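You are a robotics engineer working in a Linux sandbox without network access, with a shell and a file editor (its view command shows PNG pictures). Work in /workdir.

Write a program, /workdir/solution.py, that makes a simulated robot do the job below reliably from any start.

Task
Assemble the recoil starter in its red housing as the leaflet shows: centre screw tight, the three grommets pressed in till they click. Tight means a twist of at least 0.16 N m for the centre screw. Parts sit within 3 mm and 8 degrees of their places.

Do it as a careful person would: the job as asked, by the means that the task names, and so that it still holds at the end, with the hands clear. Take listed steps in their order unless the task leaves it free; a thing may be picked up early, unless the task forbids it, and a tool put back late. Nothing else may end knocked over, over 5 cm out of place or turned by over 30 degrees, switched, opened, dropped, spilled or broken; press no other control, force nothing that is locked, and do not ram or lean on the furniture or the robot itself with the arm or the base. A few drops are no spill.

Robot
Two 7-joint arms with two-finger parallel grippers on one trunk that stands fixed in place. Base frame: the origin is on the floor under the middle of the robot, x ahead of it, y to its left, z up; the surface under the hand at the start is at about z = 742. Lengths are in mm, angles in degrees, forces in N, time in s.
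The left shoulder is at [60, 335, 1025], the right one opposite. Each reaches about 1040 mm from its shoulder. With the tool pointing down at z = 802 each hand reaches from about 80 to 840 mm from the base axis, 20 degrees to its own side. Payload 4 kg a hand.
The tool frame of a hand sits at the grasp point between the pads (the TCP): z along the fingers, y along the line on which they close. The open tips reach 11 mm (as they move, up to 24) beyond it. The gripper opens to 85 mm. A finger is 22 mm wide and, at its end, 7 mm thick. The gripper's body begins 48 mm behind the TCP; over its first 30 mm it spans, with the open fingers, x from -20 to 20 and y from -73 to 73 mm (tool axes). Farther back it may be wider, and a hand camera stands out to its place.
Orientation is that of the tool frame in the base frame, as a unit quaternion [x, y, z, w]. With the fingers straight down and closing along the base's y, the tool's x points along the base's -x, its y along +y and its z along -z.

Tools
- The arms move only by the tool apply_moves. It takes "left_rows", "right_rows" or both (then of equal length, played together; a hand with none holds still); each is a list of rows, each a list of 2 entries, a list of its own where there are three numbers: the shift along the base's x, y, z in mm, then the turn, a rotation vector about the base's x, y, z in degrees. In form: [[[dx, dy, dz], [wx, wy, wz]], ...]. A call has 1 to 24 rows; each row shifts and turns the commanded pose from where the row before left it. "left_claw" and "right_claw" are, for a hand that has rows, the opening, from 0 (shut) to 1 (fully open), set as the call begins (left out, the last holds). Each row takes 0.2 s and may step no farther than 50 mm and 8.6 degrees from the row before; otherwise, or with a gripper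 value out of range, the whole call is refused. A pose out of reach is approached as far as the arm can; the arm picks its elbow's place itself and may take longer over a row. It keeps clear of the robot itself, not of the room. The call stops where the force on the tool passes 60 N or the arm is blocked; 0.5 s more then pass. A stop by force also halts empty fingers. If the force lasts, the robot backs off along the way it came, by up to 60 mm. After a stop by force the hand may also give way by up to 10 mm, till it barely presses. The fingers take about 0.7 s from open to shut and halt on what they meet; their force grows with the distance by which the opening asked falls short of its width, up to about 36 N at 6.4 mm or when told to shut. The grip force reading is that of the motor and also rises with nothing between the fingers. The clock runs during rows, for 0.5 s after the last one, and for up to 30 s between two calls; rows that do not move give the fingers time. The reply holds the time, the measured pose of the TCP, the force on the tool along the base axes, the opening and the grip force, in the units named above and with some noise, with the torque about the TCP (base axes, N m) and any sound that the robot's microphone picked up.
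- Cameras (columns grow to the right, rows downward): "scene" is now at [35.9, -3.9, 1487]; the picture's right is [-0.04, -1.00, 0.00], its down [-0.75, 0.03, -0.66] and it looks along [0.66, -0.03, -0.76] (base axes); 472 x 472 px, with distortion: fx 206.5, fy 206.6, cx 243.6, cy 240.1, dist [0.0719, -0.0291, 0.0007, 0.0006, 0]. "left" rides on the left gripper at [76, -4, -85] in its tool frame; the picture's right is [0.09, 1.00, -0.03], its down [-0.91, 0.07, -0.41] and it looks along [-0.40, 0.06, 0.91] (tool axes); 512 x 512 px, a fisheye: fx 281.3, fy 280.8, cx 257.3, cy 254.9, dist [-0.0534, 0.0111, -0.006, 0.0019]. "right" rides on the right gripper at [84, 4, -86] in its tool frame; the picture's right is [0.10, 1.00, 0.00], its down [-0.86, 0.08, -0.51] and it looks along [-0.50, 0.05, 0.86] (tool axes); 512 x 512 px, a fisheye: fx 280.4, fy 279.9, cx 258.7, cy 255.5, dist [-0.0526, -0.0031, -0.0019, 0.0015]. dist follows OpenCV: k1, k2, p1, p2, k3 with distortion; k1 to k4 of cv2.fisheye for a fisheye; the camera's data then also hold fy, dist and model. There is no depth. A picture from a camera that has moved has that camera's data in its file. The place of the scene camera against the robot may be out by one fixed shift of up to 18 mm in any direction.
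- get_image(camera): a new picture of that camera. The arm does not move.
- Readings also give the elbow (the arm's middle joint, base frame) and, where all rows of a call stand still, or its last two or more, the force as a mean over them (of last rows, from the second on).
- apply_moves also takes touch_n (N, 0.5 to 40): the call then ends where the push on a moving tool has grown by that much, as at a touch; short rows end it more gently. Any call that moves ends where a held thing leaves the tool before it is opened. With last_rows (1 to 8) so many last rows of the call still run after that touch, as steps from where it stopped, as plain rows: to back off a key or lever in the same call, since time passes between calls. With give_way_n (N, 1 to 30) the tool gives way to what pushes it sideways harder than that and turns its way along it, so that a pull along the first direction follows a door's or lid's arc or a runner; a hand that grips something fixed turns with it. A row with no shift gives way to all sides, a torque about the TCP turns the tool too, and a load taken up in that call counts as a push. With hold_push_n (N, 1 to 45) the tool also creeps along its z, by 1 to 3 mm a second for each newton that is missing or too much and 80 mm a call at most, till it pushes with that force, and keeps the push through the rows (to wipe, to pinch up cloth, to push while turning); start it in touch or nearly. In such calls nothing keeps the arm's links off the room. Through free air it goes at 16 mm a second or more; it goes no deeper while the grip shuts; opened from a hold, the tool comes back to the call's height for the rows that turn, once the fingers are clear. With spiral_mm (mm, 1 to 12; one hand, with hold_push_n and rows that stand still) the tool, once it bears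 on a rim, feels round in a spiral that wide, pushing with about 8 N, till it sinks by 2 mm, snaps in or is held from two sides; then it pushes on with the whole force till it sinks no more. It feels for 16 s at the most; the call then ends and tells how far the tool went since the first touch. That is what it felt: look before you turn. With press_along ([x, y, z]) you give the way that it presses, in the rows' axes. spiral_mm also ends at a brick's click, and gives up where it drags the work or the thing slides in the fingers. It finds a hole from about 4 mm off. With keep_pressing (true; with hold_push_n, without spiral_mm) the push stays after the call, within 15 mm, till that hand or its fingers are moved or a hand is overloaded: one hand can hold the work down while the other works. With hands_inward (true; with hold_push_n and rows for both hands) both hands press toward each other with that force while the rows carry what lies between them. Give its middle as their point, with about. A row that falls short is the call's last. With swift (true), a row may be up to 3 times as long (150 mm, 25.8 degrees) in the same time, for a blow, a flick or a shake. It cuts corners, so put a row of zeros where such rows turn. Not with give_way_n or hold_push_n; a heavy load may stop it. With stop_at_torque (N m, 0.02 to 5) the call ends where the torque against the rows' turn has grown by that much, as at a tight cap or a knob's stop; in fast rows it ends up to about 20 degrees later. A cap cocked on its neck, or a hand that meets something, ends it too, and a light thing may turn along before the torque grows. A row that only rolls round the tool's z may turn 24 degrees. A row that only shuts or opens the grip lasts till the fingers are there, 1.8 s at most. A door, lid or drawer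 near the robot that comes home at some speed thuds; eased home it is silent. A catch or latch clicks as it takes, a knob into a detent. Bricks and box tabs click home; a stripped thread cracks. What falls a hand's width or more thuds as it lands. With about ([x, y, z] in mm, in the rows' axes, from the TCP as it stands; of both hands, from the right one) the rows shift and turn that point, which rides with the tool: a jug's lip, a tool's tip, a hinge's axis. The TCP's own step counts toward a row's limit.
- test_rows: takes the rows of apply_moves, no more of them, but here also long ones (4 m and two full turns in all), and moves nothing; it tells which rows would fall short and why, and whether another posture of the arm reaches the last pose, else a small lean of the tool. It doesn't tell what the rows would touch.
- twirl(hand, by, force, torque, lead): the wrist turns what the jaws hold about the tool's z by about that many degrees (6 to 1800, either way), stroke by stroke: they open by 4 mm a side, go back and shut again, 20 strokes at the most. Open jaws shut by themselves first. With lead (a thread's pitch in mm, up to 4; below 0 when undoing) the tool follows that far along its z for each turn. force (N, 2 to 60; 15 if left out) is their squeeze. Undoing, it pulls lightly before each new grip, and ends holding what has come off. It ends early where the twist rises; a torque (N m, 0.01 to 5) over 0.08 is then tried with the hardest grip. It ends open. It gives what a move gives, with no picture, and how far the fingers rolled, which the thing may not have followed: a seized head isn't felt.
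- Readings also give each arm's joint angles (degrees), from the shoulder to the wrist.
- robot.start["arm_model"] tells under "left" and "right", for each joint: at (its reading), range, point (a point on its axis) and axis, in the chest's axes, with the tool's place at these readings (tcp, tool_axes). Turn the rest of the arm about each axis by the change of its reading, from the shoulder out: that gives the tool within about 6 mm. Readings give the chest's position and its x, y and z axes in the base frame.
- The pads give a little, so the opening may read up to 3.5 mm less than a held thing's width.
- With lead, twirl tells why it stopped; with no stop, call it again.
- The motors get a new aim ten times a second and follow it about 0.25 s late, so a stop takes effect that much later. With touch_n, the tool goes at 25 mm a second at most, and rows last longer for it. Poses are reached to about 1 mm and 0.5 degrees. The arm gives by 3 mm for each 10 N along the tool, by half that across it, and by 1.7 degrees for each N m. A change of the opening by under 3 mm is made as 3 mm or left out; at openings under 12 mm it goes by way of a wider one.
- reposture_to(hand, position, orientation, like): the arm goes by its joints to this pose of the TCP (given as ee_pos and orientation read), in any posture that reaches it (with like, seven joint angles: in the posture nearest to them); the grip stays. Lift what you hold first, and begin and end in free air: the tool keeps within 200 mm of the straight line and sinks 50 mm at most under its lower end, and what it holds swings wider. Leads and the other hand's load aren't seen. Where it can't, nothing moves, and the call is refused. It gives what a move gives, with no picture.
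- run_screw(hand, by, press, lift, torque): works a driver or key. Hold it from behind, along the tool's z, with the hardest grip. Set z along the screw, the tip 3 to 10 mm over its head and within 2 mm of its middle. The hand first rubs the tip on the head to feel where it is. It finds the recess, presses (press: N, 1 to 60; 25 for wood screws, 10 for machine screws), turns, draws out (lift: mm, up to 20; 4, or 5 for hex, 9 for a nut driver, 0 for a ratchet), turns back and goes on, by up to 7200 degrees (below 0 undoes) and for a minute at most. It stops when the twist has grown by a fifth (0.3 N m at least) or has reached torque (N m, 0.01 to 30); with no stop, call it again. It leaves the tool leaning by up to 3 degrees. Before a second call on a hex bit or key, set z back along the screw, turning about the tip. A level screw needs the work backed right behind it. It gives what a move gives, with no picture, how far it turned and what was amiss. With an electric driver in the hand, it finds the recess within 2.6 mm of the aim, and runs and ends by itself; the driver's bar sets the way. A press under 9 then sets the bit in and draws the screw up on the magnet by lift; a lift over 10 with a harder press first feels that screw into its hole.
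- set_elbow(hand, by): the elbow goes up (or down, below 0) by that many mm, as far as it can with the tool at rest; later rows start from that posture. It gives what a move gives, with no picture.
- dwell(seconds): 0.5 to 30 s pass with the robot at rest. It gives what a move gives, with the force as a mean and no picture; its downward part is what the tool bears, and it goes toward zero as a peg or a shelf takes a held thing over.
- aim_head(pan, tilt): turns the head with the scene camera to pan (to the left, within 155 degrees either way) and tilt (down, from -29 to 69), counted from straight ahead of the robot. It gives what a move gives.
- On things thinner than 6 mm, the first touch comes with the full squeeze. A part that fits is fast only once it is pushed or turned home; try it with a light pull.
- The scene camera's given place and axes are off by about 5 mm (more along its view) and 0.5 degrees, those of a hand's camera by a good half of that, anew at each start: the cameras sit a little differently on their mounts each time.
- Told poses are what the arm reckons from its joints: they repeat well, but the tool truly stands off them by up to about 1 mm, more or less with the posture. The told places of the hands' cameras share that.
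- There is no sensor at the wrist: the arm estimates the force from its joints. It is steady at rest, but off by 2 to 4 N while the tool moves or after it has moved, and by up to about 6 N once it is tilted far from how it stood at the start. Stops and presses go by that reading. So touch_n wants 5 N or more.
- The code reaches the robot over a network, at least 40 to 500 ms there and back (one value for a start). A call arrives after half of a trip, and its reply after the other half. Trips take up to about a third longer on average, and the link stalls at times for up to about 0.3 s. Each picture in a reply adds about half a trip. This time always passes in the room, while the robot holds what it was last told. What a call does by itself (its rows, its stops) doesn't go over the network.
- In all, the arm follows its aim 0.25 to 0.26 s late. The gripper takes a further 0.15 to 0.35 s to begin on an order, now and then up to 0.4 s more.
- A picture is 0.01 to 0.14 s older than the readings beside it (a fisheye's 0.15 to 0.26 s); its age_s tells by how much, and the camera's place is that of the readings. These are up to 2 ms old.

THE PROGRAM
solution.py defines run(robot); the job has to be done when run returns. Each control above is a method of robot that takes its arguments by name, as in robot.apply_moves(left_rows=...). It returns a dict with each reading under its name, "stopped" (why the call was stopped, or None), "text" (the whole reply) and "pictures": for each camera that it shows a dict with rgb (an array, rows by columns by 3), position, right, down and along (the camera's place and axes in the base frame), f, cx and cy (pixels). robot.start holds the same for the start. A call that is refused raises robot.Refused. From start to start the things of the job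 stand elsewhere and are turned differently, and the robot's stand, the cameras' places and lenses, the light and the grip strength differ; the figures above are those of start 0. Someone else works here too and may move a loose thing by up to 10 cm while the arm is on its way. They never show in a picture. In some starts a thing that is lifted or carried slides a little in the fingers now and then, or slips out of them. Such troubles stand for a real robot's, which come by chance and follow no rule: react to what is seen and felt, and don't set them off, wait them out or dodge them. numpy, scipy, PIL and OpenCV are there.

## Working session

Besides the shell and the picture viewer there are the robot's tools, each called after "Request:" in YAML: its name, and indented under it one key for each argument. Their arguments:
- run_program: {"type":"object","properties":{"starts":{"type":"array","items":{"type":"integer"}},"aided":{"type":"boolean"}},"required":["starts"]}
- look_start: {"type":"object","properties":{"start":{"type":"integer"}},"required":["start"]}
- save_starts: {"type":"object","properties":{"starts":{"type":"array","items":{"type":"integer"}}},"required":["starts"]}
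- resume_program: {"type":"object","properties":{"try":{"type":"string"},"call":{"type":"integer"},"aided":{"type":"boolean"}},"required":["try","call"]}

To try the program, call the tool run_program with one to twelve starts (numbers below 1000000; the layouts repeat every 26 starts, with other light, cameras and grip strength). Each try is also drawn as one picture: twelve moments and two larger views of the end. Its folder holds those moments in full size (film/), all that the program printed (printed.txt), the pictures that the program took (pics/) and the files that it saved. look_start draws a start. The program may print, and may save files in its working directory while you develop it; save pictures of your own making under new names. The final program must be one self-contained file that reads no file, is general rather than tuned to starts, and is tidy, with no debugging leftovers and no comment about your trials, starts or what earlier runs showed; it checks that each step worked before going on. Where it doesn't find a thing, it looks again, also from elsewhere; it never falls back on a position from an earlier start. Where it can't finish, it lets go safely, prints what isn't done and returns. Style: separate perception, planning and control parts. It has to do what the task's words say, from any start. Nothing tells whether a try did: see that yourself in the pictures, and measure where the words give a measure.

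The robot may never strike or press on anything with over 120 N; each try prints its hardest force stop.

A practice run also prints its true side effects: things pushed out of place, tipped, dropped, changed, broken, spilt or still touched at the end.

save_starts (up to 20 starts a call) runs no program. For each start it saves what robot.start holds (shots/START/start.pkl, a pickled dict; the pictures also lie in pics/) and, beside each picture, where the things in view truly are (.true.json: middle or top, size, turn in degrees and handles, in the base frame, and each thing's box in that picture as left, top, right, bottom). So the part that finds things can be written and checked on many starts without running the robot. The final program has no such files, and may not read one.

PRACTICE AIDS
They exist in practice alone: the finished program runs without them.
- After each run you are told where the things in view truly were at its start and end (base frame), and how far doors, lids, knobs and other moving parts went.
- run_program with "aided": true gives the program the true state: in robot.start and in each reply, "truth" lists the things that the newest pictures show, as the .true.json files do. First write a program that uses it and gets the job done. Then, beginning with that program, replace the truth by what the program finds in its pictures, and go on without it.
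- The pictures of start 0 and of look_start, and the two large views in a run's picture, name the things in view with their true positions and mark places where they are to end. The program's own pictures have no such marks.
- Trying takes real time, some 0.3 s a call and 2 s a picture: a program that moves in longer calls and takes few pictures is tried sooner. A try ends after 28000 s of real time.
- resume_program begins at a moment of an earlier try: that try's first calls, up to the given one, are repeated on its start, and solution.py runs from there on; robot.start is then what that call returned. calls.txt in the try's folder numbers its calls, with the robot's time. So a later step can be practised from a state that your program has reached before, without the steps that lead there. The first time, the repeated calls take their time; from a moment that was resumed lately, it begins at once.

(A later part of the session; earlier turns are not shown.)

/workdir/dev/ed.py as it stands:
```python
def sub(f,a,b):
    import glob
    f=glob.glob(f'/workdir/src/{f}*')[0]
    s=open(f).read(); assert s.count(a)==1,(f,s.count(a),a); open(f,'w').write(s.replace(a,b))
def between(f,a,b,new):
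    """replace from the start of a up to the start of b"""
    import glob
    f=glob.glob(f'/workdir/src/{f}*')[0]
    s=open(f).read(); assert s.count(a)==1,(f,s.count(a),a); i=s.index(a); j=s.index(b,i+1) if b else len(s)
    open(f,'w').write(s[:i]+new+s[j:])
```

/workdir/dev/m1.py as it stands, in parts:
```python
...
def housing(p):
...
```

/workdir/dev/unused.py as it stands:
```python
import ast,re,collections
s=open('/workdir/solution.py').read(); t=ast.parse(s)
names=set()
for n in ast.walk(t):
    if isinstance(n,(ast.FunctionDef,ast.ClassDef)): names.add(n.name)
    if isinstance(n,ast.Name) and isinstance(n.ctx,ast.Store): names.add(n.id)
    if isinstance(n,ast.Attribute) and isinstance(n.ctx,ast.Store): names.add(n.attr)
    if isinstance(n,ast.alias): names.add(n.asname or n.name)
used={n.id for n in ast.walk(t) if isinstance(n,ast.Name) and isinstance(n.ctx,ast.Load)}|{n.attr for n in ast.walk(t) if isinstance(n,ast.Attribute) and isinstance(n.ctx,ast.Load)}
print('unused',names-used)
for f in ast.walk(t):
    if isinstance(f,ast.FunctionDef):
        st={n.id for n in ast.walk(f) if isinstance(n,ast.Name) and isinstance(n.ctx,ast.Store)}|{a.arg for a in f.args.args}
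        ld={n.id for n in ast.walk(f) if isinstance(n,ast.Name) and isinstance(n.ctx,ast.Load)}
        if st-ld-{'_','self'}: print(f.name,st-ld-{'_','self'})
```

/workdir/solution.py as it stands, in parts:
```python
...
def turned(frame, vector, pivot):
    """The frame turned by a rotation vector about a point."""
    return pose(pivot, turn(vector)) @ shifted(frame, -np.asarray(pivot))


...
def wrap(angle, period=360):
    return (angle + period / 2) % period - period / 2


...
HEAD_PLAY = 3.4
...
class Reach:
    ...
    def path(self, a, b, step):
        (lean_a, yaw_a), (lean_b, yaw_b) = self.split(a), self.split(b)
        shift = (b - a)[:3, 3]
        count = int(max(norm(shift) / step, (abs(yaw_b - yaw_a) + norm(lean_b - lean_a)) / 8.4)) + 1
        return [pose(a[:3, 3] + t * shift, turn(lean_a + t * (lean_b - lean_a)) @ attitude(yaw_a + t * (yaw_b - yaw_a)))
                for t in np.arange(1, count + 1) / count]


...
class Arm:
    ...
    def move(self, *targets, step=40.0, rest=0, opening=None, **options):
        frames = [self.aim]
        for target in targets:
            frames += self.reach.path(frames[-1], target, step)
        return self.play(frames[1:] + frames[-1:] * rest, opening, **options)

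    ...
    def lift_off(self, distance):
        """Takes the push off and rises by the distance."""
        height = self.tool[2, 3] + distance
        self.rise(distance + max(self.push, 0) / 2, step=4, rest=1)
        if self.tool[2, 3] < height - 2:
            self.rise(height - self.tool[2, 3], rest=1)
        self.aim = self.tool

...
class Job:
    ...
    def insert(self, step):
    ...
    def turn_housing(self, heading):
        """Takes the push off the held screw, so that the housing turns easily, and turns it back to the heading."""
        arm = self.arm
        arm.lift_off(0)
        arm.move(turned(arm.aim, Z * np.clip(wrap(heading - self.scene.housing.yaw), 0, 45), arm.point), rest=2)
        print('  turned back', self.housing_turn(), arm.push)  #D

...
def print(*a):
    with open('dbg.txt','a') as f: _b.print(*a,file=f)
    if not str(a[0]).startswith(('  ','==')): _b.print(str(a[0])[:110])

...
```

```bash
cd /workdir && cat src/50_task.py
```

```text
# =============================================================================
# Control: the job
# =============================================================================

ATTEMPTS = 10
# Under this push, the housing's friction on the bench holds about twice the twist that the screw needs.
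DRIVING_PUSH = 23.0
# The jaws first shut by only this much more than a part's width, so that they do not mangle one that they miss.
SQUEEZE = 7.0
PARKED_JOINTS = (-40, 16, -42, 103, 12, 67, 158)
SURVEY = (((550, 300), (650, 200), (570, 80)), ((570, 0), (670, -100), (570, -180)))
PECKS = ((0, 0), (0, 0), (1, 0), (-1, 0), (0, 0.9), (0, -0.9), *product((0.8, -0.8), repeat=2), (2, 0), (-2, 0))
SURVEY_SHIFTS = ((0, 0), (-60, -40), (40, 50))


class Job:
    def __init__(self, robot):
        self.arms = [Arm(robot, "left"), Arm(robot, "right")]
        self.arm = None
        self.scene = Scene()
        self.last_seen = None
        self.grasp = self.gripped = None
        self.housing_home = self.driver_home = None
        self.failures = 0

    # ---- Looking ----

    @property
    def clear_height(self):
        return self.scene.floor + (240 if self.arm and self.arm.load and self.arm.load.shape is DRIVER else 82)

    def park(self, arm):
        aside = pose((420, 380 * arm.reach.sense, 1000), attitude(15 * arm.reach.sense))
        arm.travel(aside, self.clear_height + 40, None if arm.load else FULL_OPENING)
        arm.take_posture(aside, PARKED_JOINTS)

    def use(self, arm):
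        """Readies an arm for work, with the other one out of its way."""
        if arm is not self.arm:
            self.park(next(other for other in self.arms if other is not arm))
            self.arm = arm
        if arm.tangled:
            self.park(arm)
        return arm

    def use_nearest(self, point):
        change = self.arm is None or not self.arm.load and point[1] * self.arm.reach.sense < -90
        return self.use(self.arms[int(point[1] < 0)] if change else self.arm)

    def look_down(self, point, height, opening=FULL_OPENING):
        """A view with the camera about over the point and the hand this high above the bench."""
        arm = self.arm
        target = pose((min(point[0] + 50, 730), point[1], self.scene.floor + height), attitude(0))
        arm.travel(raised(target, self.clear_height), self.clear_height + 20, None if arm.load else opening)
        return arm.look()

    def look_round(self, point, height, count=2, width=1.0):
        """Views of the point from its left, its right and its front."""
        self.use_nearest(point)
        offsets = width * height * np.array([(0.1, 0.36, 0), (0.1, -0.36, 0), (-0.43, 0, 0)])
        return [self.look_down(point + offset, height) for offset in offsets[:count]]

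    def study(self, near, opening=None):
        """Two close views of the spot under a pose, ending at that pose."""
        arm, high = self.arm, raised(near, self.clear_height)
        arm.travel(second_viewpoint(arm.reach, high), self.clear_height, opening)
        first = arm.look()
        arm.travel(near, self.clear_height)
        return [first, arm.look()]

    def survey(self):
        """Finds the housing, the tray and the things that lie as they were laid out."""
        scene, views, shift = self.scene, [], SURVEY_SHIFTS[self.failures % len(SURVEY_SHIFTS)]
        for arm, spots in zip(self.arms, SURVEY):
            self.park(self.use(arm))
            views += [self.look_down(np.add(spot, shift), 173, opening) for spot, opening in zip(spots, (55, 70, 85))]
            arm.calibrate(views[-3:])
        if not (scene.find_housing(views) and scene.find_tray(views[3:])):
            scene.housing = None
            raise Trouble("the housing and the tray were not found")
        for shape in (PULLEY, CASSETTE, PLATE):
            scene.find_laid_out(views[:3], shape, scene.housing.position + 180 * Y, 330)
        close = [self.look_down(scene.tray.point(along * Y), 115) for along in (-60, 0, 60)]
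        for shape in (*[GROMMET] * 3, PAWL, PAWL, SHIM, SPRING, SCREW):
            scene.find_laid_out(close, shape, scene.tray.position, 130)
        scene.find_driver(views[1:5], scene.housing.position, 280)
        scene.record, scene.surveyed, self.housing_home = views + close, list(scene.loose), scene.housing.position

    def search(self, shape, spot, pitch):
        """Looks for a thing round one spot.  Tells whether it is there."""
        scene = self.scene
        views = self.look_round(spot + 12 * self.failures * bearing(110 * self.failures), 0.77 * pitch, 3)
        if shape is DRIVER:
            return scene.find_driver(views, spot, 280)
        return any(scene.confirm(self.look_round(stray.middle, 0.65 * pitch, 3, 2), stray)
                   for stray in scene.strays(views, shape, spot, 0.85 * pitch))

    def find(self, shape):
        """The loose things of this shape.  If one is missing, looks for it, outward from where it was last seen."""
        scene, large = self.scene, shape in (DRIVER, PULLEY, CASSETTE, PLATE)
        home, pitch = (scene.housing.position + 150 * Y, 210) if large else (scene.tray.position, 150)
        needed = max(1, [step.shape for step in (STACK + MOUNTS)[len(scene.seated):]].count(shape))

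        def search_layout():
            if shape is not DRIVER:
                scene.find_laid_out(self.look_round(home, 0.8 * pitch, 3), shape, home, 330 if large else 130)

        if len(scene.parts(shape)) < needed and self.last_seen is None:
            search_layout()
        if len(scene.parts(shape)) < needed:
            start = home if self.last_seen is None else self.last_seen
            spots = [start + pitch * np.array([x, y, 0]) for x, y in product((0, -0.8, 0.8), (0, -1, 1, 2))]
            spots = sorted((spot for spot in spots if scene.covers(spot, 15)), key=lambda spot: norm(spot - start))
            for spot in spots[:1] if scene.parts(shape) else spots:
                if self.search(shape, spot, pitch):
                    break
        if not scene.parts(shape):
            search_layout()
        if not scene.parts(shape):
            scene.doubted.clear()
            raise Lost(f"the {shape.name} was not found")
        return scene.parts(shape)

    def follow_part(self, views, part):
        self.last_seen = part.middle
        strictness = (0.65 if part.shape is DRIVER else 0.85) - 0.06 * min(self.failures, 4)
        seen = self.scene.follow_part(views, part, strictness)
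        if seen is None:
            self.scene.doubted.append(part)
            raise Trouble(f"the {part.shape.name} is no longer where it was")
        return seen

    def follow_housing(self, views):
        """Tells whether the views show the housing about where it was.  If not, finds it anew."""
        scene = self.scene
        if scene.follow_housing(views):
            return True
        for shift in (0 * X, -80 * X, 90 * Y, -90 * Y):
            if scene.find_housing(self.look_round(scene.housing.position + shift, 190)):
                return False
        raise Trouble("the housing was not found")

    # ---- Fitting the parts ----

    def approach(self, step, detour_cost):
        """Chooses a part and an arm, goes over the part, and plans the grasp by a close look."""
        def plan(arm, part):
            return plan_fitting(arm.reach, self.scene, part, step, detour_cost)

        def choose(parts):
            options = [(arm, part, plan(arm, part)) for part in parts for arm in self.arms]
            return min(options, key=lambda o: o[2].cost - o[0].reach.sense * o[1].position[1] / 100)

        arm, part, grasp = choose(self.find(step.shape))
        if (grasp.pick is None or self.failures > 2) and self.make_room(part):
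            arm, part, grasp = choose([part])
        self.last_seen = part.middle
        if grasp.pick is not None:
            self.use(arm)
            part = self.follow_part(self.study(shifted(righted(grasp.pick, 20), 25 * Z), grasp.opening + 25), part)
            grasp = plan(arm, part)
        if grasp.pick is None:
            self.scene.loose.remove(part)
            self.scene.doubted.append(part)
            raise Trouble(f"the {step.shape.name} cannot be gripped as it lies")
        print('  grasp', arm.side, round(grasp.cost, 1), *[np.round(np.hstack(arm.reach.split(t))[[0, 1, 3]]) for t in (grasp.pick, grasp.place) if t is not None], part.local(transform(grasp.pick, Z * tip_reach(grasp.width))), round(grasp.opening - grasp.width), grasp.detour)  #D
        return part, grasp

    def drag(self, grasp, height):
        """Slides a thing along with shut fingertips on its top.  They come there at this height."""
        arm = self.arm
        arm.travel(shifted(grasp.pick, 15 * Z), height, 0)
        arm.settle(shifted(grasp.pick, 6 * Z), 0.6)
        if arm.lower(grasp.pick[2, 3] - 12):
            arm.press(grasp.push)
            arm.move(arm.reach.leaned(shifted(arm.aim, grasp.shove)), step=3, rest=1)
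        arm.lift_off(20)

    def make_room(self, part):
        """Draws the housing away, if the part lies close beside it.  Tells whether it did."""
        scene = self.scene
        grasp = plan_room(self.use_nearest(scene.housing.position).reach, scene, part, self.housing_home)
        if grasp:
            print('  make room', grasp.shove)  #D
            self.drag(grasp, self.clear_height)
            scene.housing = scene.housing.moved(grasp.shove)
            self.follow_housing(self.look_round(scene.housing.position, 130))
        return grasp is not None

    def grip(self, part, grasp):
        """From just over the part: shuts the fingers on it and lifts it."""
        arm, self.grasp = self.arm, grasp
        pick, hover = arm.reach.leaned(grasp.pick), 24 if part.shape is DRIVER else 14
        self.scene.loose.remove(part)
        self.scene.doubted.append(part)
        self.scene.failed_picks.append(grasp.pick)
        arm.travel(shifted(pick, (hover + 7) * Z), self.scene.floor + 45, grasp.opening)
        arm.settle(shifted(pick, hover * Z), 0.5)
        touched = arm.lower(pick[2, 3] - grasp.sink)
        print('  down', touched, tips(arm.tool) - tips(pick))  #D
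        if touched and arm.tool[2, 3] > pick[2, 3] + 2.5:
            raise Trouble(f"the fingers met something over the {part.shape.name}")
        if grasp.push:
            arm.press(grasp.push)
        elif touched and grasp.sink:
            arm.lift_off(0.6)
        print('  shut at', tips(arm.tool) - tips(pick), round(arm.push))  #D
        arm.wait(6, grasp.width - SQUEEZE)
        view = arm.look()
        print('  width', round(arm.width - grasp.width, 1))  #D
        if abs(arm.width - grasp.width + 0.5) > (4.5 if part.shape is DRIVER and grasp.width > 20 else 3):
            raise Trouble(f"the fingers missed the {part.shape.name}")
        arm.wait(1, 0)
        self.scene.doubted, self.scene.failed_picks = [], []
        centred = part.carried(inv(view.tool)).moved(-Y * transform(inv(view.tool), tips(pick))[1])
        self.gripped = arm.load = in_fingers([view], centred, centred)
        aside = way_out(part, self.scene.loose)
        if aside.any():
            print('  aside', aside)  #D
            arm.lift_off(1.2)
            arm.move(shifted(arm.aim, aside), step=2, rest=1)
        arm.lift_off(20)

    def check_load(self, views):
        """Updates the held thing's pose in the fingers."""
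        arm = self.arm
        if arm.width < max(self.grasp.width - 6, 2):
            raise Dropped(f"the {arm.load.shape.name} slipped out of the fingers")
        arm.load = in_fingers(views, self.gripped, arm.load)
        print('  load', arm.load.position - self.gripped.position, turn_vector(arm.load.frame @ inv(self.gripped.frame)), round(arm.load.support, 2), arm.width)  #D
        for view in views:
            view.held = [arm.load.carried(view.tool)]

    def insert(self, step):
        arm, scene, lead, slack = self.arm, self.scene, step.lead * self.scene.housing.scale, self.grasp.slack

        def placing():
            return placing_pose(arm.reach, arm.load, scene.seat(step), self.grasp.place, lead)

        for count, peck in enumerate(PECKS):
            views = self.study(shifted(placing(), (lead + 10) * Z))
            self.check_load(views)
            if arm.tangled or not self.follow_housing(views):
                self.use(arm)
                continue
            if step.base is PULLEY:
                scene.follow_pulley(views)
            place = placing()
            aside = turn(Z * arm.reach.split(place)[1]) @ (*peck, 0)
            arm.settle(shifted(place, aside + (lead + 3) * Z), 0.3)
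            arm.lower(place[2, 3] - step.overrun, step=1.5)
            print('  insert', tips(arm.tool) - tips(place), round(arm.push), 'call', len(arm.robot.log) - 1)  #D
            if arm.tool[2, 3] - place[2, 3] < min(slack + 1.2 + 0.25 * count, max(slack + 1.5, 3.2)):
                return
            arm.lift_off(10)
        raise Trouble(f"the {step.shape.name} does not go in")

    def straighten_pulley(self, step):
        """Turns the pulley back by the held pawl, if fitting the pawl has turned it."""
        arm, scene = self.arm, self.scene
        arm.lift_off(0.8)
        for _ in range(4):
            lag = scene.lag(arm.held, step)
            print('  lag', round(lag, 1))  #D
            if abs(lag) < 2.5:
                break
            arm.move(turned(arm.aim, -np.clip(lag, -10, 10) * Z, scene.housing.position), step=1, rest=2)
        scene.turn_pulley(scene.lag(arm.held, step))

    def in_place(self, step):
        """Tells whether views from above show the part of this step in its seat."""
        views = self.look_round(self.scene.seat(step).position, 110)
        return self.follow_housing(views) and self.scene.sits(views, step)

    def inspect(self, step):
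        """Backs away from the part of this step, and tells whether it is seen in its seat."""
        arm = self.arm
        arm.rise(30, rest=2)
        views = [arm.look()]
        arm.travel(second_viewpoint(arm.reach, raised(arm.aim, self.clear_height)), self.clear_height, FULL_OPENING)
        views.append(arm.look())
        return self.follow_housing(views) and self.scene.sits(views, step) or self.in_place(step)

    def fit_part(self, step):
        seat = self.scene.seat(step).position
        if self.last_seen is None or norm((self.last_seen - seat)[:2]) > 15 or not self.in_place(step):
            self.bring(step)
        self.scene.enter(step)

    def refit_part(self, step):
        """Fits the part of this step again, if it no longer sits in its place."""
        self.scene.withdraw(step)
        if self.last_seen is None:
            self.last_seen = self.scene.seat(step).position
        self.fit_part(step)

    def bring(self, step):
        for detour_cost in (35, 40, 45, 50, 55, 60, 70, 100, np.inf):
            part, grasp = self.approach(step, detour_cost)
            if not grasp.width:
                self.scene.loose.remove(part)
                self.drag(grasp, self.scene.floor + 45)
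                self.last_seen = part.middle + grasp.shove
                continue
            self.grip(part, grasp)
            if not grasp.detour:
                break
            self.put_down(grasp.place, self.clear_height, grasp.shove)
        for arm in self.arms:
            arm.sounds.clear()
        self.insert(step)
        if step.base is PULLEY:
            self.straighten_pulley(step)
        self.arm.release(self.grasp.opening)
        self.last_seen = self.scene.seat(step).position
        if not self.inspect(step):
            raise Trouble(f"the {step.shape.name} does not sit in its place")

    # ---- The screw ----

    def housing_turn(self):
        """How far the housing has turned clockwise since it was last seen."""
        before = self.scene.housing.yaw
        if not self.scene.follow_housing([self.arm.look()]):
            raise Trouble("the housing has moved")
        return wrap(before - self.scene.housing.yaw, 120)

    def turn_housing(self, heading):
        """Takes the push off the held screw, so that the housing turns easily, and turns it back to the heading."""
        arm = self.arm
        arm.lift_off(0)
        arm.move(turned(arm.aim, Z * np.clip(wrap(heading - self.scene.housing.yaw), 0, 45), arm.point), rest=2)
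        print('  turned back', self.housing_turn(), arm.push)  #D

    def run_down(self):
        """Runs the screw down with the fingers, stroke by stroke, till it takes the housing along."""
        scene = self.scene

        def on_flange(arm, height):
            point = scene.housing.point(FLANGE_HOME * Z) + height * Z
            yaw = azimuth(point - arm.reach.shoulder) + (195 if arm.side == "left" else 5)
            return arm.reach.leaned(pose(point + 24 * Z, attitude(yaw)))

        def drawback(arm):
            return round(angle_between(-Z, on_flange(arm, 7)[:3, 2])), arm is not self.arm

        arm = self.use(min(self.arms, key=drawback))
        heights, opening, heading = [8.0], 10 * scene.housing.scale + HEAD_PLAY, scene.housing.yaw
        for _ in range(22):
            arm.travel(on_flange(arm, heights[-1] + 12), 0 if len(heights) > 1 else self.clear_height, opening)
            if not self.follow_housing([arm.look()]):
                raise Trouble("the housing has moved")
            arm.settle(on_flange(arm, heights[-1] + 6), 0.8)
            home = on_flange(arm, 0)[2, 3]
            if not arm.lower(home - 4, step=1.5):
                raise Trouble("the fingers do not meet the screw")
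            heights.append(arm.tool[2, 3] - home)
            spot = arm.press(9)
            arm.wait(5, 0)
            print('  stroke', round(heights[-1], 1), arm.width, round(arm.push))  #D
            seated = len(heights) > 6 and max(heights[-5:]) < 1.5 and heights[-5] - heights[-1] < 0.6
            for angle in () if arm.width < 7 else [100] * 2 if heights[-1] > 1.8 else [33] * 6:
                arm.bear(9, spot, angle)
                if angle < 60 and self.housing_turn() > 4:
                    self.turn_housing(heading + 5)
                    seated = True
                    break
            arm.release(opening)
            arm.lift_off(10)
            if seated:
                return
        raise Trouble("the screw does not run down")

    def take_driver(self, driver, slant, most_roll, hold=BY_HANDLE):
        arm = self.use(self.arms[0])
        pick = driver_grip(arm.reach, driver, slant, most_roll, hold)
        if pick is not None:
            above = shifted(pick, 45 * Z)
            arm.travel(shifted(above, (-80, 0, 40)), self.clear_height + 20, BY_HANDLE.opening)
            views = [arm.look()]
            arm.travel(above, self.clear_height)
            driver = self.follow_part([*views, arm.look()], driver)
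            pick = driver_grip(arm.reach, driver, slant, most_roll + 4, hold)
        if pick is None:
            raise Trouble("the screwdriver is out of reach")
        print('  driver grip', *arm.reach.split(pick), round(arm.reach.spare(pick)), round(driver.scale, 3), hold.along)  #D
        self.grip(driver, Grasp(0, pick, pick, hold.width * driver.scale, hold.opening))
        self.driver_home = self.driver_home or driver

    def shift_driver(self, driver, target):
        """Takes the screwdriver from above, where the arm reaches farthest, and lays it at the target."""
        reach = self.arms[0].reach
        holds = sorted((BY_HANDLE, BY_SHAFT), key=lambda hold: -hold.room(self.scene, driver))
        for hold, slant in product(holds, (82, -82)):
            place = driver_grip(reach, target, slant, 32, hold)
            if place is not None and driver_grip(reach, driver, slant, 28, hold) is not None:
                self.take_driver(driver, slant, 28, hold)
                return self.put_down(place, 0 if lies_near(driver, target, 50, 35) else self.scene.floor + 110)
        raise Trouble("the screwdriver is out of reach")

    def find_driver(self):
        """Looks for the screwdriver afresh, beginning where it was last seen."""
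        for driver in self.scene.parts(DRIVER):
            self.scene.loose.remove(driver)
            self.last_seen = driver.middle
        return self.find(DRIVER)[0]

    def fetch_driver(self):
        if self.failures:
            self.follow_housing(self.look_round(self.scene.housing.position, 130))
        driver, home = self.find_driver(), self.driver_home
        astray = home and not lies_near(driver, home, 60, 35)
        handy = handy_place(self.arms[0].reach, self.scene, home if astray else driver)
        if handy is None:
            raise Trouble("there is no room to take up the screwdriver")
        if handy.apart(driver) > 0.1:
            print('  shift driver', handy.middle - driver.middle, round(angle_between(handy.axis, driver.axis)))  #D
            self.shift_driver(driver, handy)
            driver = self.find_driver()
        self.take_driver(driver, DRIVER_SLANT, 16)

    def set_tip(self, peck):
        """Stands the screwdriver in the screw's recess, at the beginning of a stroke.  Gives the stroke's length."""
        arm, scene, views = self.arm, self.scene, []
        head = scene.housing.point((FLANGE_HOME + 4) * Z)
        first, last = driving_sweep(arm.reach, arm.load, head)
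        for yaw in (first - 70, first):
            upright = views or arm.held.tilt < 15
            arm.travel(driving_pose(arm.load, head + 25 * Z, yaw), 0 if upright else self.clear_height)
            views.append(arm.look())
        self.check_load(views)
        if arm.load.support < 0.44 - 0.04 * self.failures:
            raise Trouble("the screwdriver has slid in the fingers")
        if not self.follow_housing(views):
            return 0
        head = scene.housing.point((FLANGE_HOME + 4) * Z)
        arm.settle(driving_pose(arm.load, head + turn(Z * first) @ (*peck, 4), first), 0.4)
        touched = arm.lower(arm.tool[2, 3] - 14, step=1.5)
        print('  tip', touched, arm.point - head, round(first), round(last), 'call', len(arm.robot.log) - 1)  #D
        return first - last if touched else 0

    def tighten(self):
        """Turns the screw with the screwdriver till the housing, pressed on the bench, turns along."""
        self.fetch_driver()
        arm = self.arm
        for peck in PECKS[:6]:
            sweep = self.set_tip(np.multiply(peck, 2))
            if not sweep:
                continue
            spot, following = arm.press(DRIVING_PUSH), 0
            for _ in range(int(sweep / 8)):
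                if arm.wrist_play < 10 or following == 2:
                    break
                arm.bear(DRIVING_PUSH, spot, 8)
                following = following + 1 if self.housing_turn() > 4 and arm.push > 0.7 * DRIVING_PUSH else 0
                print('  drive', arm.point - spot, round(arm.push), arm.sounds)  #D
            arm.lift_off(25)
            if following == 2:
                return
        raise Trouble("the screw does not come tight")

    def return_driver(self):
        """Lays the screwdriver down, and sees to it that it lies about as it did at first."""
        if self.arm.load:
            self.put_down(self.grasp.pick, self.clear_height)
        for _ in range(3):
            driver, home = self.find_driver(), self.driver_home
            print('  driver off', driver.middle - home.middle, angle_between(driver.axis, home.axis))  #D
            if lies_near(driver, home, 32, 22):
                return
            self.shift_driver(driver, home)
        raise Trouble("the screwdriver does not stay in its place")

    # ---- The grommets ----

    def press_grommet(self, step):
        """Presses a grommet home with shut fingers, while the other hand keeps the housing from tipping."""
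        scene = self.scene
        presser, holder = self.arms[::1 if scene.seat(step).position[1] > scene.housing.position[1] else -1]

        def poses():
            return pressing_poses(presser.reach, holder.reach, scene.housing, scene.seat(step))

        def clicked():
            return any(arm.heard("snap", "click") for arm in self.arms)

        if clicked():
            return
        self.use(presser)
        if not self.follow_housing([self.look_down(scene.housing.position + side * Y, 120) for side in (40, -40)]):
            raise Trouble("the housing has moved")
        try:
            for arm, tool in zip((presser, holder), poses()):
                arm.travel(shifted(tool, 14 * Z), self.clear_height, 0)
                arm.settle(shifted(tool, 7 * Z), 1.0)
                print('  over', arm.side, np.round(np.hstack(arm.reach.split(tool))), arm.point - tips(tool))  #D
            if not all(arm.lower(arm.tool[2, 3] - 12, step=1.5) for arm in (holder, presser)):
                raise Trouble("the housing has moved")
            holder.press(8)
            spot = presser.press(10)
            for _ in range(14):
                print('  press', presser.point - tips(poses()[0]), presser.force.round(), presser.reply[holder.side + '_contact_force'], extra(presser.reply))  #D
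                if clicked() or presser.push > 48:
                    break
                presser.bear(52, spot)
        finally:
            for arm in (presser, holder):
                arm.lift_off(25)
            self.park(holder)
        if not clicked():
            raise Trouble("the grommet has not clicked")

    # ---- Putting it together ----

    def put_down(self, tool, height, shove=None):
        """Lays the held thing down with the tool at this pose.  A shove then pushes it on with one finger."""
        arm = self.arm
        arm.travel(shifted(tool, 12 * Z), height)
        if shove is not None:
            arm.settle(arm.reach.leaned(shifted(tool, 5 * Z)), 0.8)
        arm.lower(tool[2, 3] - (1 if shove is None else 0))
        self.last_seen = arm.held.middle
        if shove is None:
            arm.release(self.grasp.opening)
        else:
            arm.release(arm.width + 14)
            arm.move(shifted(arm.aim, shove), step=2, rest=2)
        arm.rise(45)

    def empty_hand(self):
        """Lays down what the hand still holds, where it was taken from."""
        arm = self.arm
        if arm.load and arm.width > 3:
            arm.wait()
            if arm.width > 3:
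                self.put_down(self.grasp.pick, self.clear_height)

    def let_go(self):
        arm = self.arm
        if arm.load:
            self.last_seen = arm.held.middle
        arm.release(arm.width + 7)
        arm.lift_off(30)
        if self.failures > 1:
            self.park(arm)

    def succeeds(self, name, action, *arguments):
        """Tries an action once.  Pictures that leave nothing to work with count as trouble, too."""
        try:
            action(*arguments)
        except (Trouble, ValueError, IndexError) as trouble:
            print(f"Trying to {name}: {trouble}.")
            if not isinstance(trouble, Trouble): import traceback; print('  BUG', traceback.format_exc())  #D
            self.failures += 4 if isinstance(trouble, Lost) else 1
            return False
        return True

    def attempt(self, name, action, *arguments):
        """Tries an action till it works.  Tells whether it did."""
        self.last_seen, self.failures = None, 0
        while self.failures < ATTEMPTS:
            print('==', name, len(self.arms[0].robot.log) - 1)  #D
            if self.succeeds(name, action, *arguments):
                return True
            self.succeeds("empty the hand", self.empty_hand)
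            self.succeeds("let go", self.let_go)
        return False

    def run(self):
        tasks = [("find the parts", self.survey)]
        for step in STACK:
            if step.shape is PLATE:
                tasks += [("check a pawl", self.refit_part, earlier) for earlier in STACK if earlier.shape is PAWL]
            tasks.append((f"fit the {step.shape.name}", self.fit_part, step))
        tasks += [("run the screw down", self.run_down), ("tighten the screw", self.tighten),
                  ("put the screwdriver back", self.return_driver)]
        for number, step in enumerate(MOUNTS, 1):
            tasks += [(f"fit grommet {number}", self.fit_part, step),
                      (f"press grommet {number} in", self.press_grommet, step)]
        while tasks and self.attempt(*tasks[0]):
            tasks.pop(0)
        final_views(self)  #D
        for arm in self.arms:
            self.succeeds(f"park the {arm.side} arm", self.park, arm)
        print("Not done: " + ", ".join(task[0] for task in tasks) + "." if tasks else "The starter is assembled.")


def run(robot):
    Job(robot).run()
```

```bash
cd /workdir && cat mk.sh final.sh && ls && cat /tmp/hs.py && cat dev/ed.py
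```

```text
#!/bin/bash
# usage: mk.sh [extra files]  -> joins the sources into solution.py
cat /workdir/src/*.py "$@" > /workdir/solution.py; cat /workdir/src/*.py > /workdir/dev/core.py
#!/bin/bash
cat /workdir/src/*.py | grep -v '#D$' > /workdir/solution.py; python -m py_compile /workdir/solution.py; wc -l /workdir/solution.py
__pycache__
dev
final.sh
mk.sh
pics
py
runs
shots
solution.py
src
start0
import re,sys,numpy as np
for run in sys.argv[1:]:
    txt=open(f'/workdir/runs/{run}/dbg.txt').read(); out=[]
    for sec in txt.split('== ')[1:]:
        name=sec.split('\n')[0]; H=[list(map(float,m[0].split()))+[float(m[1]),float(m[2])] for m in re.findall(r'\n  housing \[(.*?)\] (\S+) (\S+)',sec)]
        if not H: continue
        H=np.array(H); ok=H[H[:,4]>=.45]; s=ok.sum(0)
        if abs(s[:2]).max()>4 or abs(s[3])>3 or H[:,4].min()<.62 or abs(ok[:,2]).max()>2: out.append(f'{name[-22:]}: d({s[0]:.0f},{s[1]:.0f}) y{s[3]:.0f} z{abs(ok[:,2]).max():.1f} s{H[:,4].min()}')
    print(run,' | '.join(out), 'room' if 'make room' in txt else '')
def sub(f,a,b):
    import glob
    f=glob.glob(f'/workdir/src/{f}*')[0]
    s=open(f).read(); assert s.count(a)==1,(f,s.count(a),a); open(f,'w').write(s.replace(a,b))
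def between(f,a,b,new):
    """replace from the start of a up to the start of b"""
    import glob
    f=glob.glob(f'/workdir/src/{f}*')[0]
    s=open(f).read(); assert s.count(a)==1,(f,s.count(a),a); i=s.index(a); j=s.index(b,i+1) if b else len(s)
    open(f,'w').write(s[:i]+new+s[j:])
```

```bash
cd /workdir && cat src/40_control.py && grep -n "housing_home" src/*.py && grep -n "def find_housing" -A48 src/25_scene.py && grep -n "def wrap" -A5 src/10_geometry.py
```

```text
# =============================================================================
# Control: the moves of one arm
# =============================================================================

FULL_OPENING = 85.0
TOUCH = 6.0


class Trouble(Exception):
    """Something did not go as planned."""


class Dropped(Trouble):
    """The held part has left the fingers."""


class Lost(Trouble):
    """A thing was not found anywhere."""


class Arm:
    """One arm with its hand and camera.

    aim is the commanded pose, tool the measured one, and load the held part in the tool frame.
    """

    def __init__(self, robot, side):
        self.robot, self.side = robot, side
        self.reach = Reach(robot.start, side)
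        self.sounds = []
        self.read(robot.start)
        self.aim = self.tool
        self.load = None
        self.idle_force = 0.0
        self.mounts = []
        self.correction = np.eye(4)

    @property
    def held(self):
        return self.load.carried(self.tool)

    @property
    def probe(self):
        """The hand's working point in the tool frame, with z pointing back up: the fingertips or the driver's tip."""
        return self.load.frame if self.load and self.load.shape is DRIVER else pose(24 * Z, DOWN)

    @property
    def point(self):
        return (self.tool @ self.probe)[:3, 3]

    @property
    def push(self):
        return self.force[2] - self.idle_force

    @property
    def wrist_play(self):
        """How far the wrist's rolling joints are from their stops."""
        ranges = np.array(self.robot.start["arm_model"][self.side]["range"])
        return (ranges[:, 1] - abs(self.joints))[4::2].min()

    @property
    def tangled(self):
        """Whether the wrist has turned through to where it is bent backward."""
        return self.joints[5] < -40

    def read(self, reply):
        self.reply = reply
        self.tool = pose(reply[self.side + "_ee_pos"],
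                         Rotation.from_quat(reply[self.side + "_orientation"]).as_matrix())
        self.width = reply[self.side + "_width"]
        self.joints = np.array(reply[self.side + "_joint angles"])
        self.force = np.array(reply[self.side + "_contact_force"])
        self.sounds += [line for line in reply["text"].splitlines() if line.startswith("heard")]

    def heard(self, *words):
        return any(word in sound for sound in self.sounds for word in words)

    def play(self, frames, opening=None, **options):
        """Runs through these commanded poses, one a row.  Tells whether the move was stopped."""
        if opening is not None:
            options[self.side + "_claw"] = float(np.clip(opening / FULL_OPENING, 0, 1))
        while frames:
            chunk = [self.aim, *frames[:24]]
            rows = [[(b - a)[:3, 3].tolist(), turn_vector(b @ inv(a)).tolist()] for a, b in zip(chunk, chunk[1:])]
            try:
                self.read(self.robot.apply_moves(**{self.side + "_rows": rows}, **options))
            except self.robot.Refused as refusal:
                raise Trouble(f"a move was refused ({refusal})") from refusal
            self.aim, frames = chunk[-1], frames[24:]
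            reason = self.reply["stopped"]
            if reason or "out of reach" in self.reply["text"]:
                self.aim = self.tool
                if reason and "left the tool" not in reason:
                    return True
                if reason and self.load:
                    raise Dropped(f"the {self.load.shape.name} slipped out of the fingers")
                if reason:
                    frames = chunk[np.argmin([separation(frame, self.tool) for frame in chunk]):] + frames
                frames = frames and self.reach.path(self.aim, frames[0], 20) + frames[1:]
        return False

    def move(self, *targets, step=40.0, rest=0, opening=None, **options):
        frames = [self.aim]
        for target in targets:
            frames += self.reach.path(frames[-1], target, step)
        return self.play(frames[1:] + frames[-1:] * rest, opening, **options)

    def wait(self, rows=3, opening=None):
        self.play([self.aim] * rows, opening)

    def travel(self, target, height, opening=None):
        """Goes to the target, with the fingertips at least this high on the way."""
        way = [self.reach.leaned(frame) for frame in (raised(self.aim, height), raised(target, height), target)]
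        if self.move(*way, step=20 if self.load else 40, rest=2, opening=opening):
            raise Trouble(f"the {self.side} arm was stopped on its way")

    def take_posture(self, target, joints):
        """Brings the arm, with its tool at the target, into a posture like this one."""
        if abs(self.joints - joints).max() > 50:
            try:
                self.read(self.robot.reposture_to(
                    hand=self.side, position=target[:3, 3].tolist(), like=list(joints),
                    orientation=Rotation.from_matrix(target[:3, :3]).as_quat().tolist()))
            except self.robot.Refused as refusal:
                print(f"The {self.side} arm stays in its posture ({refusal}).")
            self.aim = self.tool

    def settle(self, target, tolerance):
        """Comes down on the target again and again, allowing for the joints' friction, till it is met."""
        aim = target
        for slack in (1, 1, 1.2, 1.5, 2):
            self.move(shifted(aim, 6 * Z), step=15)
            self.move(aim, step=2, rest=2)
            miss = self.point - (target @ self.probe)[:3, 3]
            if norm(miss) > 8:
                raise Trouble(f"the {self.side} arm does not get to its place")
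            if norm(miss[:2]) < slack * tolerance:
                break
            aim = shifted(aim, -0.85 * miss)

    def lower(self, height, step=2.0):
        """Lowers the tool till it is at this height.  Tells whether it touched something before."""
        self.idle_force = self.force[2]
        for _ in range(3):
            left = self.tool[2, 3] - height
            if abs(left) < 0.3:
                break
            if self.move(shifted(self.aim, -left * Z), step=step, rest=1, touch_n=TOUCH) or self.push > TOUCH:
                return True
        return False

    def bear(self, push, spot, spin=0.0):
        """Takes one step toward pressing on the spot with this force, turning clockwise about the working point."""
        shift = 0.5 * (spot - self.point)
        shift[2] = np.clip((self.push - push) / 2.8, -3, 3)
        spun = self.aim @ self.probe @ pose(rotation=turn(-spin * Z)) @ inv(self.probe)
        self.move(shifted(spun, shift), step=6 if spin else 1.5, rest=1)

    def press(self, push):
        """Presses down with this force where the hand touches.  Gives that spot."""
        spot = self.point
        for _ in range(8):
            if self.push > push - 2.5 or self.point[2] < spot[2] - 6:
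                break
            self.bear(push, spot)
        return spot

    def lift_off(self, distance):
        """Takes the push off and rises by the distance."""
        height = self.tool[2, 3] + distance
        self.rise(distance + max(self.push, 0) / 2, step=4, rest=1)
        if self.tool[2, 3] < height - 2:
            self.rise(height - self.tool[2, 3], rest=1)
        self.aim = self.tool

    def rise(self, distance, step=8.0, rest=0):
        self.move(self.reach.leaned(shifted(self.aim, distance * Z)), step=step, rest=rest)

    def release(self, opening):
        """Opens the fingers to this width, and wider if they still squeeze something."""
        self.load = None
        self.wait(5, max(opening, self.width + 3.2))
        if self.reply[self.side + "_grip_force"] > 4:
            self.wait(5, self.width + 5)

    def look(self):
        picture = self.robot.get_image(camera=self.side)["pictures"][self.side]
        axes = np.array([picture["right"], picture["down"], picture["along"]], float).T
        told = pose(picture["position"], Rotation.from_matrix(axes).as_matrix())
        self.mounts.append(inv(self.tool) @ told)
        mount = np.median(self.mounts, 0)
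        mount = pose(mount[:3, 3], Rotation.from_matrix(mount[:3, :3]).as_matrix())
        tool = told @ inv(mount)
        view = View(picture, tool @ self.correction @ mount, tool, self.width)
        view.held = [self.load.carried(tool)] if self.load else []
        return view

    def calibrate(self, views):
        """Corrects the camera's told place by where these views show the finger pads."""
        change = inv(pad_error(views))
        self.correction = change @ self.correction
        for view in views:
            view.camera = view.tool @ change @ inv(view.tool) @ view.camera


src/50_task.py:24:        self.housing_home = self.driver_home = None
src/50_task.py:88:        scene.record, scene.surveyed, self.housing_home = views + close, list(scene.loose), scene.housing.position
src/50_task.py:183:        grasp = plan_room(self.use_nearest(scene.housing.position).reach, scene, part, self.housing_home)
197:    def find_housing(self, views):
198-        scales = [self.housing.scale] if self.housing else (0.9, 0.96, 1.02, 1.08)
199-        guesses = [resting(RIM, scale, self.floor).spun(yaw) for scale in scales for yaw in (0, 40, 80)]
200-        spread = (10, 10, 2, 0, 0, 10) if self.housing else (10, 10, 10, 0, 0, 10, 5)
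201-        rim = locate(views, guesses, np.mean([view.eye for view in views], 0), 350, spread, count=2)
202-        if rim is not None:
203-            near = nearest_views(views, rim.middle, 4)
204-            for _ in range(1 if self.housing else 3):
205-                rims = [refine(near, replace(rim, scale=rim.scale * change), spread, others=self.contents(rim))
206-                        for change in ([1] if self.housing else (0.95, 0.975, 1, 1.025, 1.05))]
207-                rim = max(rims, key=lambda body: body.support)
208-            print('  find housing', rim.position, round(rim.scale, 3), round(rim.support, 2))  #D
209-        if is_seen(rim):
210-            self.housing = orient(views, replace(rim, shape=HOUSING))
211-        return is_seen(rim)
212-
213-    def find_tray(self, views):
214-        guesses = [resting(TRAY, self.housing.scale, self.floor).spun(yaw) for yaw in range(0, 360, 5)]
215-        tray = locate(views, guesses, self.housing.position, 330, (10, 10, 2, 0, 0, 5), [self.housing])
216-        self.tray = tray if is_seen(tray) else self.tray
217-        print('  find tray', tray and (tray.position, round(tray.support, 2)))  #D
218-        return is_seen(tray)
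219-
220-    def laid_out(self, shape):
221-        """The poses in which a part can have been laid out, over the origin."""
222-        scale, top = self.housing.scale, self.floor + 10 * self.housing.scale
223-        if shape in (CASSETTE, PULLEY, PLATE):
224-            return [resting(shape, scale, self.floor)]
225-        if shape is PAWL:
226-            return [resting(shape, scale, top).spun(yaw) for yaw in range(0, 360, 15)]
227-        if shape is SHIM:
228-            rib = self.tray.frame[:3, 0]
229-            return [resting(shape, scale, top + 8 * scale),
230-                    *(resting(shape, scale, top, turn(rib * lean)) for lean in (-26, -17, 0, 17, 26))]
231-        return [resting(shape, scale, top + rise * scale) for rise in ((0, 4.8) if shape is SCREW else (0,))]
232-
233-    def find_laid_out(self, views, shape, centre, radius):
234-        self.add(locate(views, self.laid_out(shape), centre, radius, self.spread(shape),
235-                        [self.housing, *self.loose, *self.decoys], self.bodies()), 0.8)
236-
237-    def level_under(self, point):
238-        """The height of the uppermost known face under a point."""
239-        plumb = point * (1, 1, 0) + np.arange(self.floor, point[2], 0.5)[:, None] * Z
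240-        return plumb[clearance(self.bodies(), plumb) < 0.25, 2].max(initial=self.floor)
241-
242-    def exposed(self, part):
243-        """The part's points, without those of a stem that stands in a hole of the tray."""
244-        if stands(part) and self.tray.shape.distance(self.tray.local(part.point(4 * Z))) < 0:
245-            return part.cloud[norm(part.local(part.cloud)[:, :2], axis=1) > 4.5]
64:def wrap(angle, period=360):
65-    return (angle + period / 2) % period - period / 2
66-
67-
68-def angle_between(a, b):
69-    return np.degrees(np.arctan2(norm(np.cross(a, b)), np.dot(a, b)))
```

```bash
cd /workdir && ls runs | tail -15; for r in runs/057*; do echo $r; awk '/== run the screw down/,/== put the screwdriver/' $r/dbg.txt | grep -E "stroke|turned back|Trying|==" | tr '\n' ';' | cut -c1-900; echo; done
```

```text
055_start18
055_start20
055_start21
055_start23
055_start3
056_start141
056_start143
056_start144
056_start146
057_start162
057_start164
057_start167
057_start169
057_start170
057_start172
runs/057_start162
== run the screw down 333;  stroke 6.8 9.9 7;  stroke 6.2 10.3 9;  stroke 5.8 9.9 6;  stroke 5.2 9.9 6;  stroke 4.7 9.9 6;  stroke 4.1 9.9 8;  stroke 3.5 10.3 10;  stroke 3.5 9.9 8;  stroke 2.7 9.9 4;  stroke 2.1 9.9 7;  stroke 1.6 9.9 7;  stroke 1.2 10.3 7;  stroke 1.0 9.9 8;  turned back -18.74883186431019 4.1;== tighten the screw 557;== put the screwdriver back 606;

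runs/057_start164
== run the screw down 426;  stroke 7.3 10.4 9;  stroke 6.2 10.1 6;  stroke 6.1 10.1 6;  stroke 5.3 10.1 8;  stroke 4.9 10.4 9;  stroke 4.3 10.1 9;  stroke 3.7 10.1 6;  stroke 3.1 10.1 7;  stroke 2.8 10.4 6;  stroke 2.3 10.4 8;  stroke 1.4 10.1 7;  stroke 1.6 10.1 7;  stroke 0.8 10.1 5;  turned back -22.405389356068085 3.0999999999999996;== tighten the screw 651;== put the screwdriver back 717;

runs/057_start167
== run the screw down 359;  stroke 6.8 10.8 6;  stroke 6.2 10.4 8;  stroke 5.8 10.8 7;  stroke 4.9 10.4 6;  stroke 4.5 10.8 8;  stroke 3.5 10.8 6;  stroke 3.2 10.8 8;  stroke 2.7 10.8 8;  stroke 2.3 10.8 8;  stroke 1.6 10.4 6;  stroke 1.0 10.8 7;  turned back -3.173635315009136 3.3;== tighten the screw 544;== put the screwdriver back 611;

runs/057_start169
== run the screw down 363;  stroke 5.6 9.6 8;  stroke 5.3 9.6 6;  stroke 4.6 9.9 9;  stroke 4.2 9.9 9;  stroke 3.7 9.6 8;  stroke 3.2 9.9 7;  stroke 2.8 9.9 7;  stroke 2.0 9.6 6;  stroke 1.6 9.9 8;  stroke 1.2 9.9 8;  stroke 1.1 9.9 7;  stroke 0.5 9.9 8;  stroke 0.7 9.9 8;  turned back -2.9557499016126627 2.6;== tighten the screw 614;== put the screwdriver back 681;

runs/057_start170
== run the screw down 428;  stroke 7.7 10.7 6;  stroke 6.8 10.7 8;  stroke 6.6 10.5 7;  stroke 6.0 10.7 8;  stroke 5.4 10.7 7;  stroke 4.9 10.7 7;  stroke 4.1 10.7 4;  stroke 3.6 10.5 6;  stroke 3.3 10.7 7;  stroke 2.5 10.7 6;  stroke 1.8 10.7 7;  stroke 1.3 10.7 7;Trying to run the screw down: the housing has moved.;== run the screw down 633;  stroke 1.4 10.7 8;  turned back -3.7338973300532388 2.5;== tighten the screw 652;== put the screwdriver back 715;

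runs/057_start172
== run the screw down 290;  stroke 6.7 10.0 8;  stroke 6.1 10.0 9;  stroke 5.7 10.0 6;  stroke 5.2 10.0 9;  stroke 4.8 10.5 6;  stroke 4.0 10.0 7;  stroke 3.9 10.0 7;  stroke 3.2 10.0 8;  stroke 2.7 10.0 8;  stroke 2.1 10.5 9;  stroke 1.5 10.0 9;  stroke 1.1 10.0 8;  stroke 0.6 10.0 7;  turned back -30.707532726042373 4.8;== tighten the screw 518;== put the screwdriver back 576;
```

```bash
cd /workdir && cp -r src /tmp/src_c10 && cat > /tmp/e.py <<'EOF'
import sys; sys.path.insert(0,'/workdir/dev')
from ed import *
sub('50',"list(scene.loose), scene.housing.position\n","list(scene.loose), scene.housing\n")
sub('50',"scene, part, self.housing_home)","scene, part, self.housing_home.position)")
between('50','    def turn_housing(self, heading):',"        print('  turned back'",'''    def turn_housing_back(self):
        """Takes the push off the held screw, so that the housing turns easily, and turns it back by the screw."""
        arm, lag = self.arm, wrap(self.housing_home.yaw - self.scene.housing.yaw)
        arm.lift_off(0)
        arm.move(turned(arm.aim, Z * np.clip(lag + DRIVING_SLIP, 0, 45), arm.point), rest=2)
''')
sub('50',"heights, opening, heading = [8.0], 10 * scene.housing.scale + HEAD_PLAY, scene.housing.yaw","heights, opening = [8.0], 10 * scene.housing.scale + HEAD_PLAY")
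sub('50',"self.turn_housing(heading + 5)","self.turn_housing_back()")
sub('50',"DRIVING_PUSH = 23.0\n","DRIVING_PUSH = 23.0\n# The tight screw takes the housing along by about this angle before the screwdriver stops.\nDRIVING_SLIP = 12.0\n")
EOF
python /tmp/e.py && ./mk.sh && ./final.sh && python dev/unused.py; awk 'length>120' solution.py; nproc; free -g; cat dev/top.py; grep -n "^==" runs/057_start170/dbg.txt | tr '\n' ' '; grep -n "^==" runs/057_start172/dbg.txt | tr '\n' ' '; ls runs/057_start170 runs/057_start170/film; df -h /workdir | tail -1
```

```text
2474 /workdir/solution.py
unused {'_'}
girth {'height'}
outline {'eye'}
sees {'others'}
tools {'pinch'}
2
               total        used        free      shared  buff/cache   available
Mem:               3           0           3           0           0           3
Swap:              0           0           0
# top.py RUN x,y,z half size cols a:b:n ... : crops round a point, by call number, from a debug log
from off import *
run=sys.argv[1]; P=np.array(eval(sys.argv[2]),float); half,size,cols=map(int,sys.argv[3:6])
log=pickle.load(open(f'/workdir/runs/{run}/log.pkl','rb')); F={}; last=log[0][2]
for i,(n,kw,r) in enumerate(log):
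    if 'left_ee_pos' in r: last=r
    if n=='get_image': F[i]=(r['pictures'][kw['camera']],last,kw['camera'])
ids=[]
for a in sys.argv[6:]:
    if ':' in a:
        lo,hi,n=map(int,a.split(':')); ks=sorted(k for k in F if lo<=k<=hi); ids+=[ks[int(j)] for j in np.unique(np.linspace(0,len(ks)-1,n).round())]
    else: ids.append(int(a))
ims=[]
for i in ids:
    v=mkview(*F[i]); ims.append(draw(v,[],crop=(P,int(np.clip(half*280/norm(P-v.eye),10,256))),size=size,label=f'{i}{v.side[0]}'))
save('/tmp/a.png',ims,cols)
1:== find the parts 0 17:== fit the spring cassette 22 30:== fit the shim 56 38:== fit the shim 77 62:== fit the rope pulley 137 75:== fit the pawl 168 106:== fit the pawl 245 113:== fit the pawl 260 132:== fit the friction spring 312 145:== check a pawl 347 148:== check a pawl 351 151:== fit the friction plate 355 164:== fit the centre screw 394 177:== run the screw down 428 213:== run the screw down 633 220:== tighten the screw 652 255:== put the screwdriver back 715 259:== fit grommet 1 726 272:== press grommet 1 in 763 283:== fit grommet 2 790 296:== press grommet 2 in 823 302:== fit grommet 3 846 315:== press grommet 3 in 879 1:== find the parts 0 17:== fit the spring cassette 22 30:== fit the shim 60 43:== fit the rope pulley 96 56:== fit the pawl 125 71:== fit the pawl 151 86:== fit the friction spring 182 99:== check a pawl 209 102:== check a pawl 213 105:== fit the friction plate 218 118:== fit the centre screw 247 131:== run the screw down 290 174:== tighten the screw 518 207:== put the screwdriver back 576 211:== fit grommet 1 587 224:== press grommet 1 in 624 236:== fit grommet 2 652 249:== press grommet 2 in 690 255:== fit grommet 3 713 268:== press grommet 3 in 746 runs/057_start170:
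calls.txt
dbg.txt
film
film.png
log.pkl
pics
printed.txt
solution.py

runs/057_start170/film:
00_0s.png
01_82s.png
02_117s.png
03_181s.png
04_302s.png
05_418s.png
06_643s.png
07_892s.png
08_1159s.png
09_1354s.png
10_1586s.png
11_1786s.png
/dev/vda        252G   13G   69G  17% /
```

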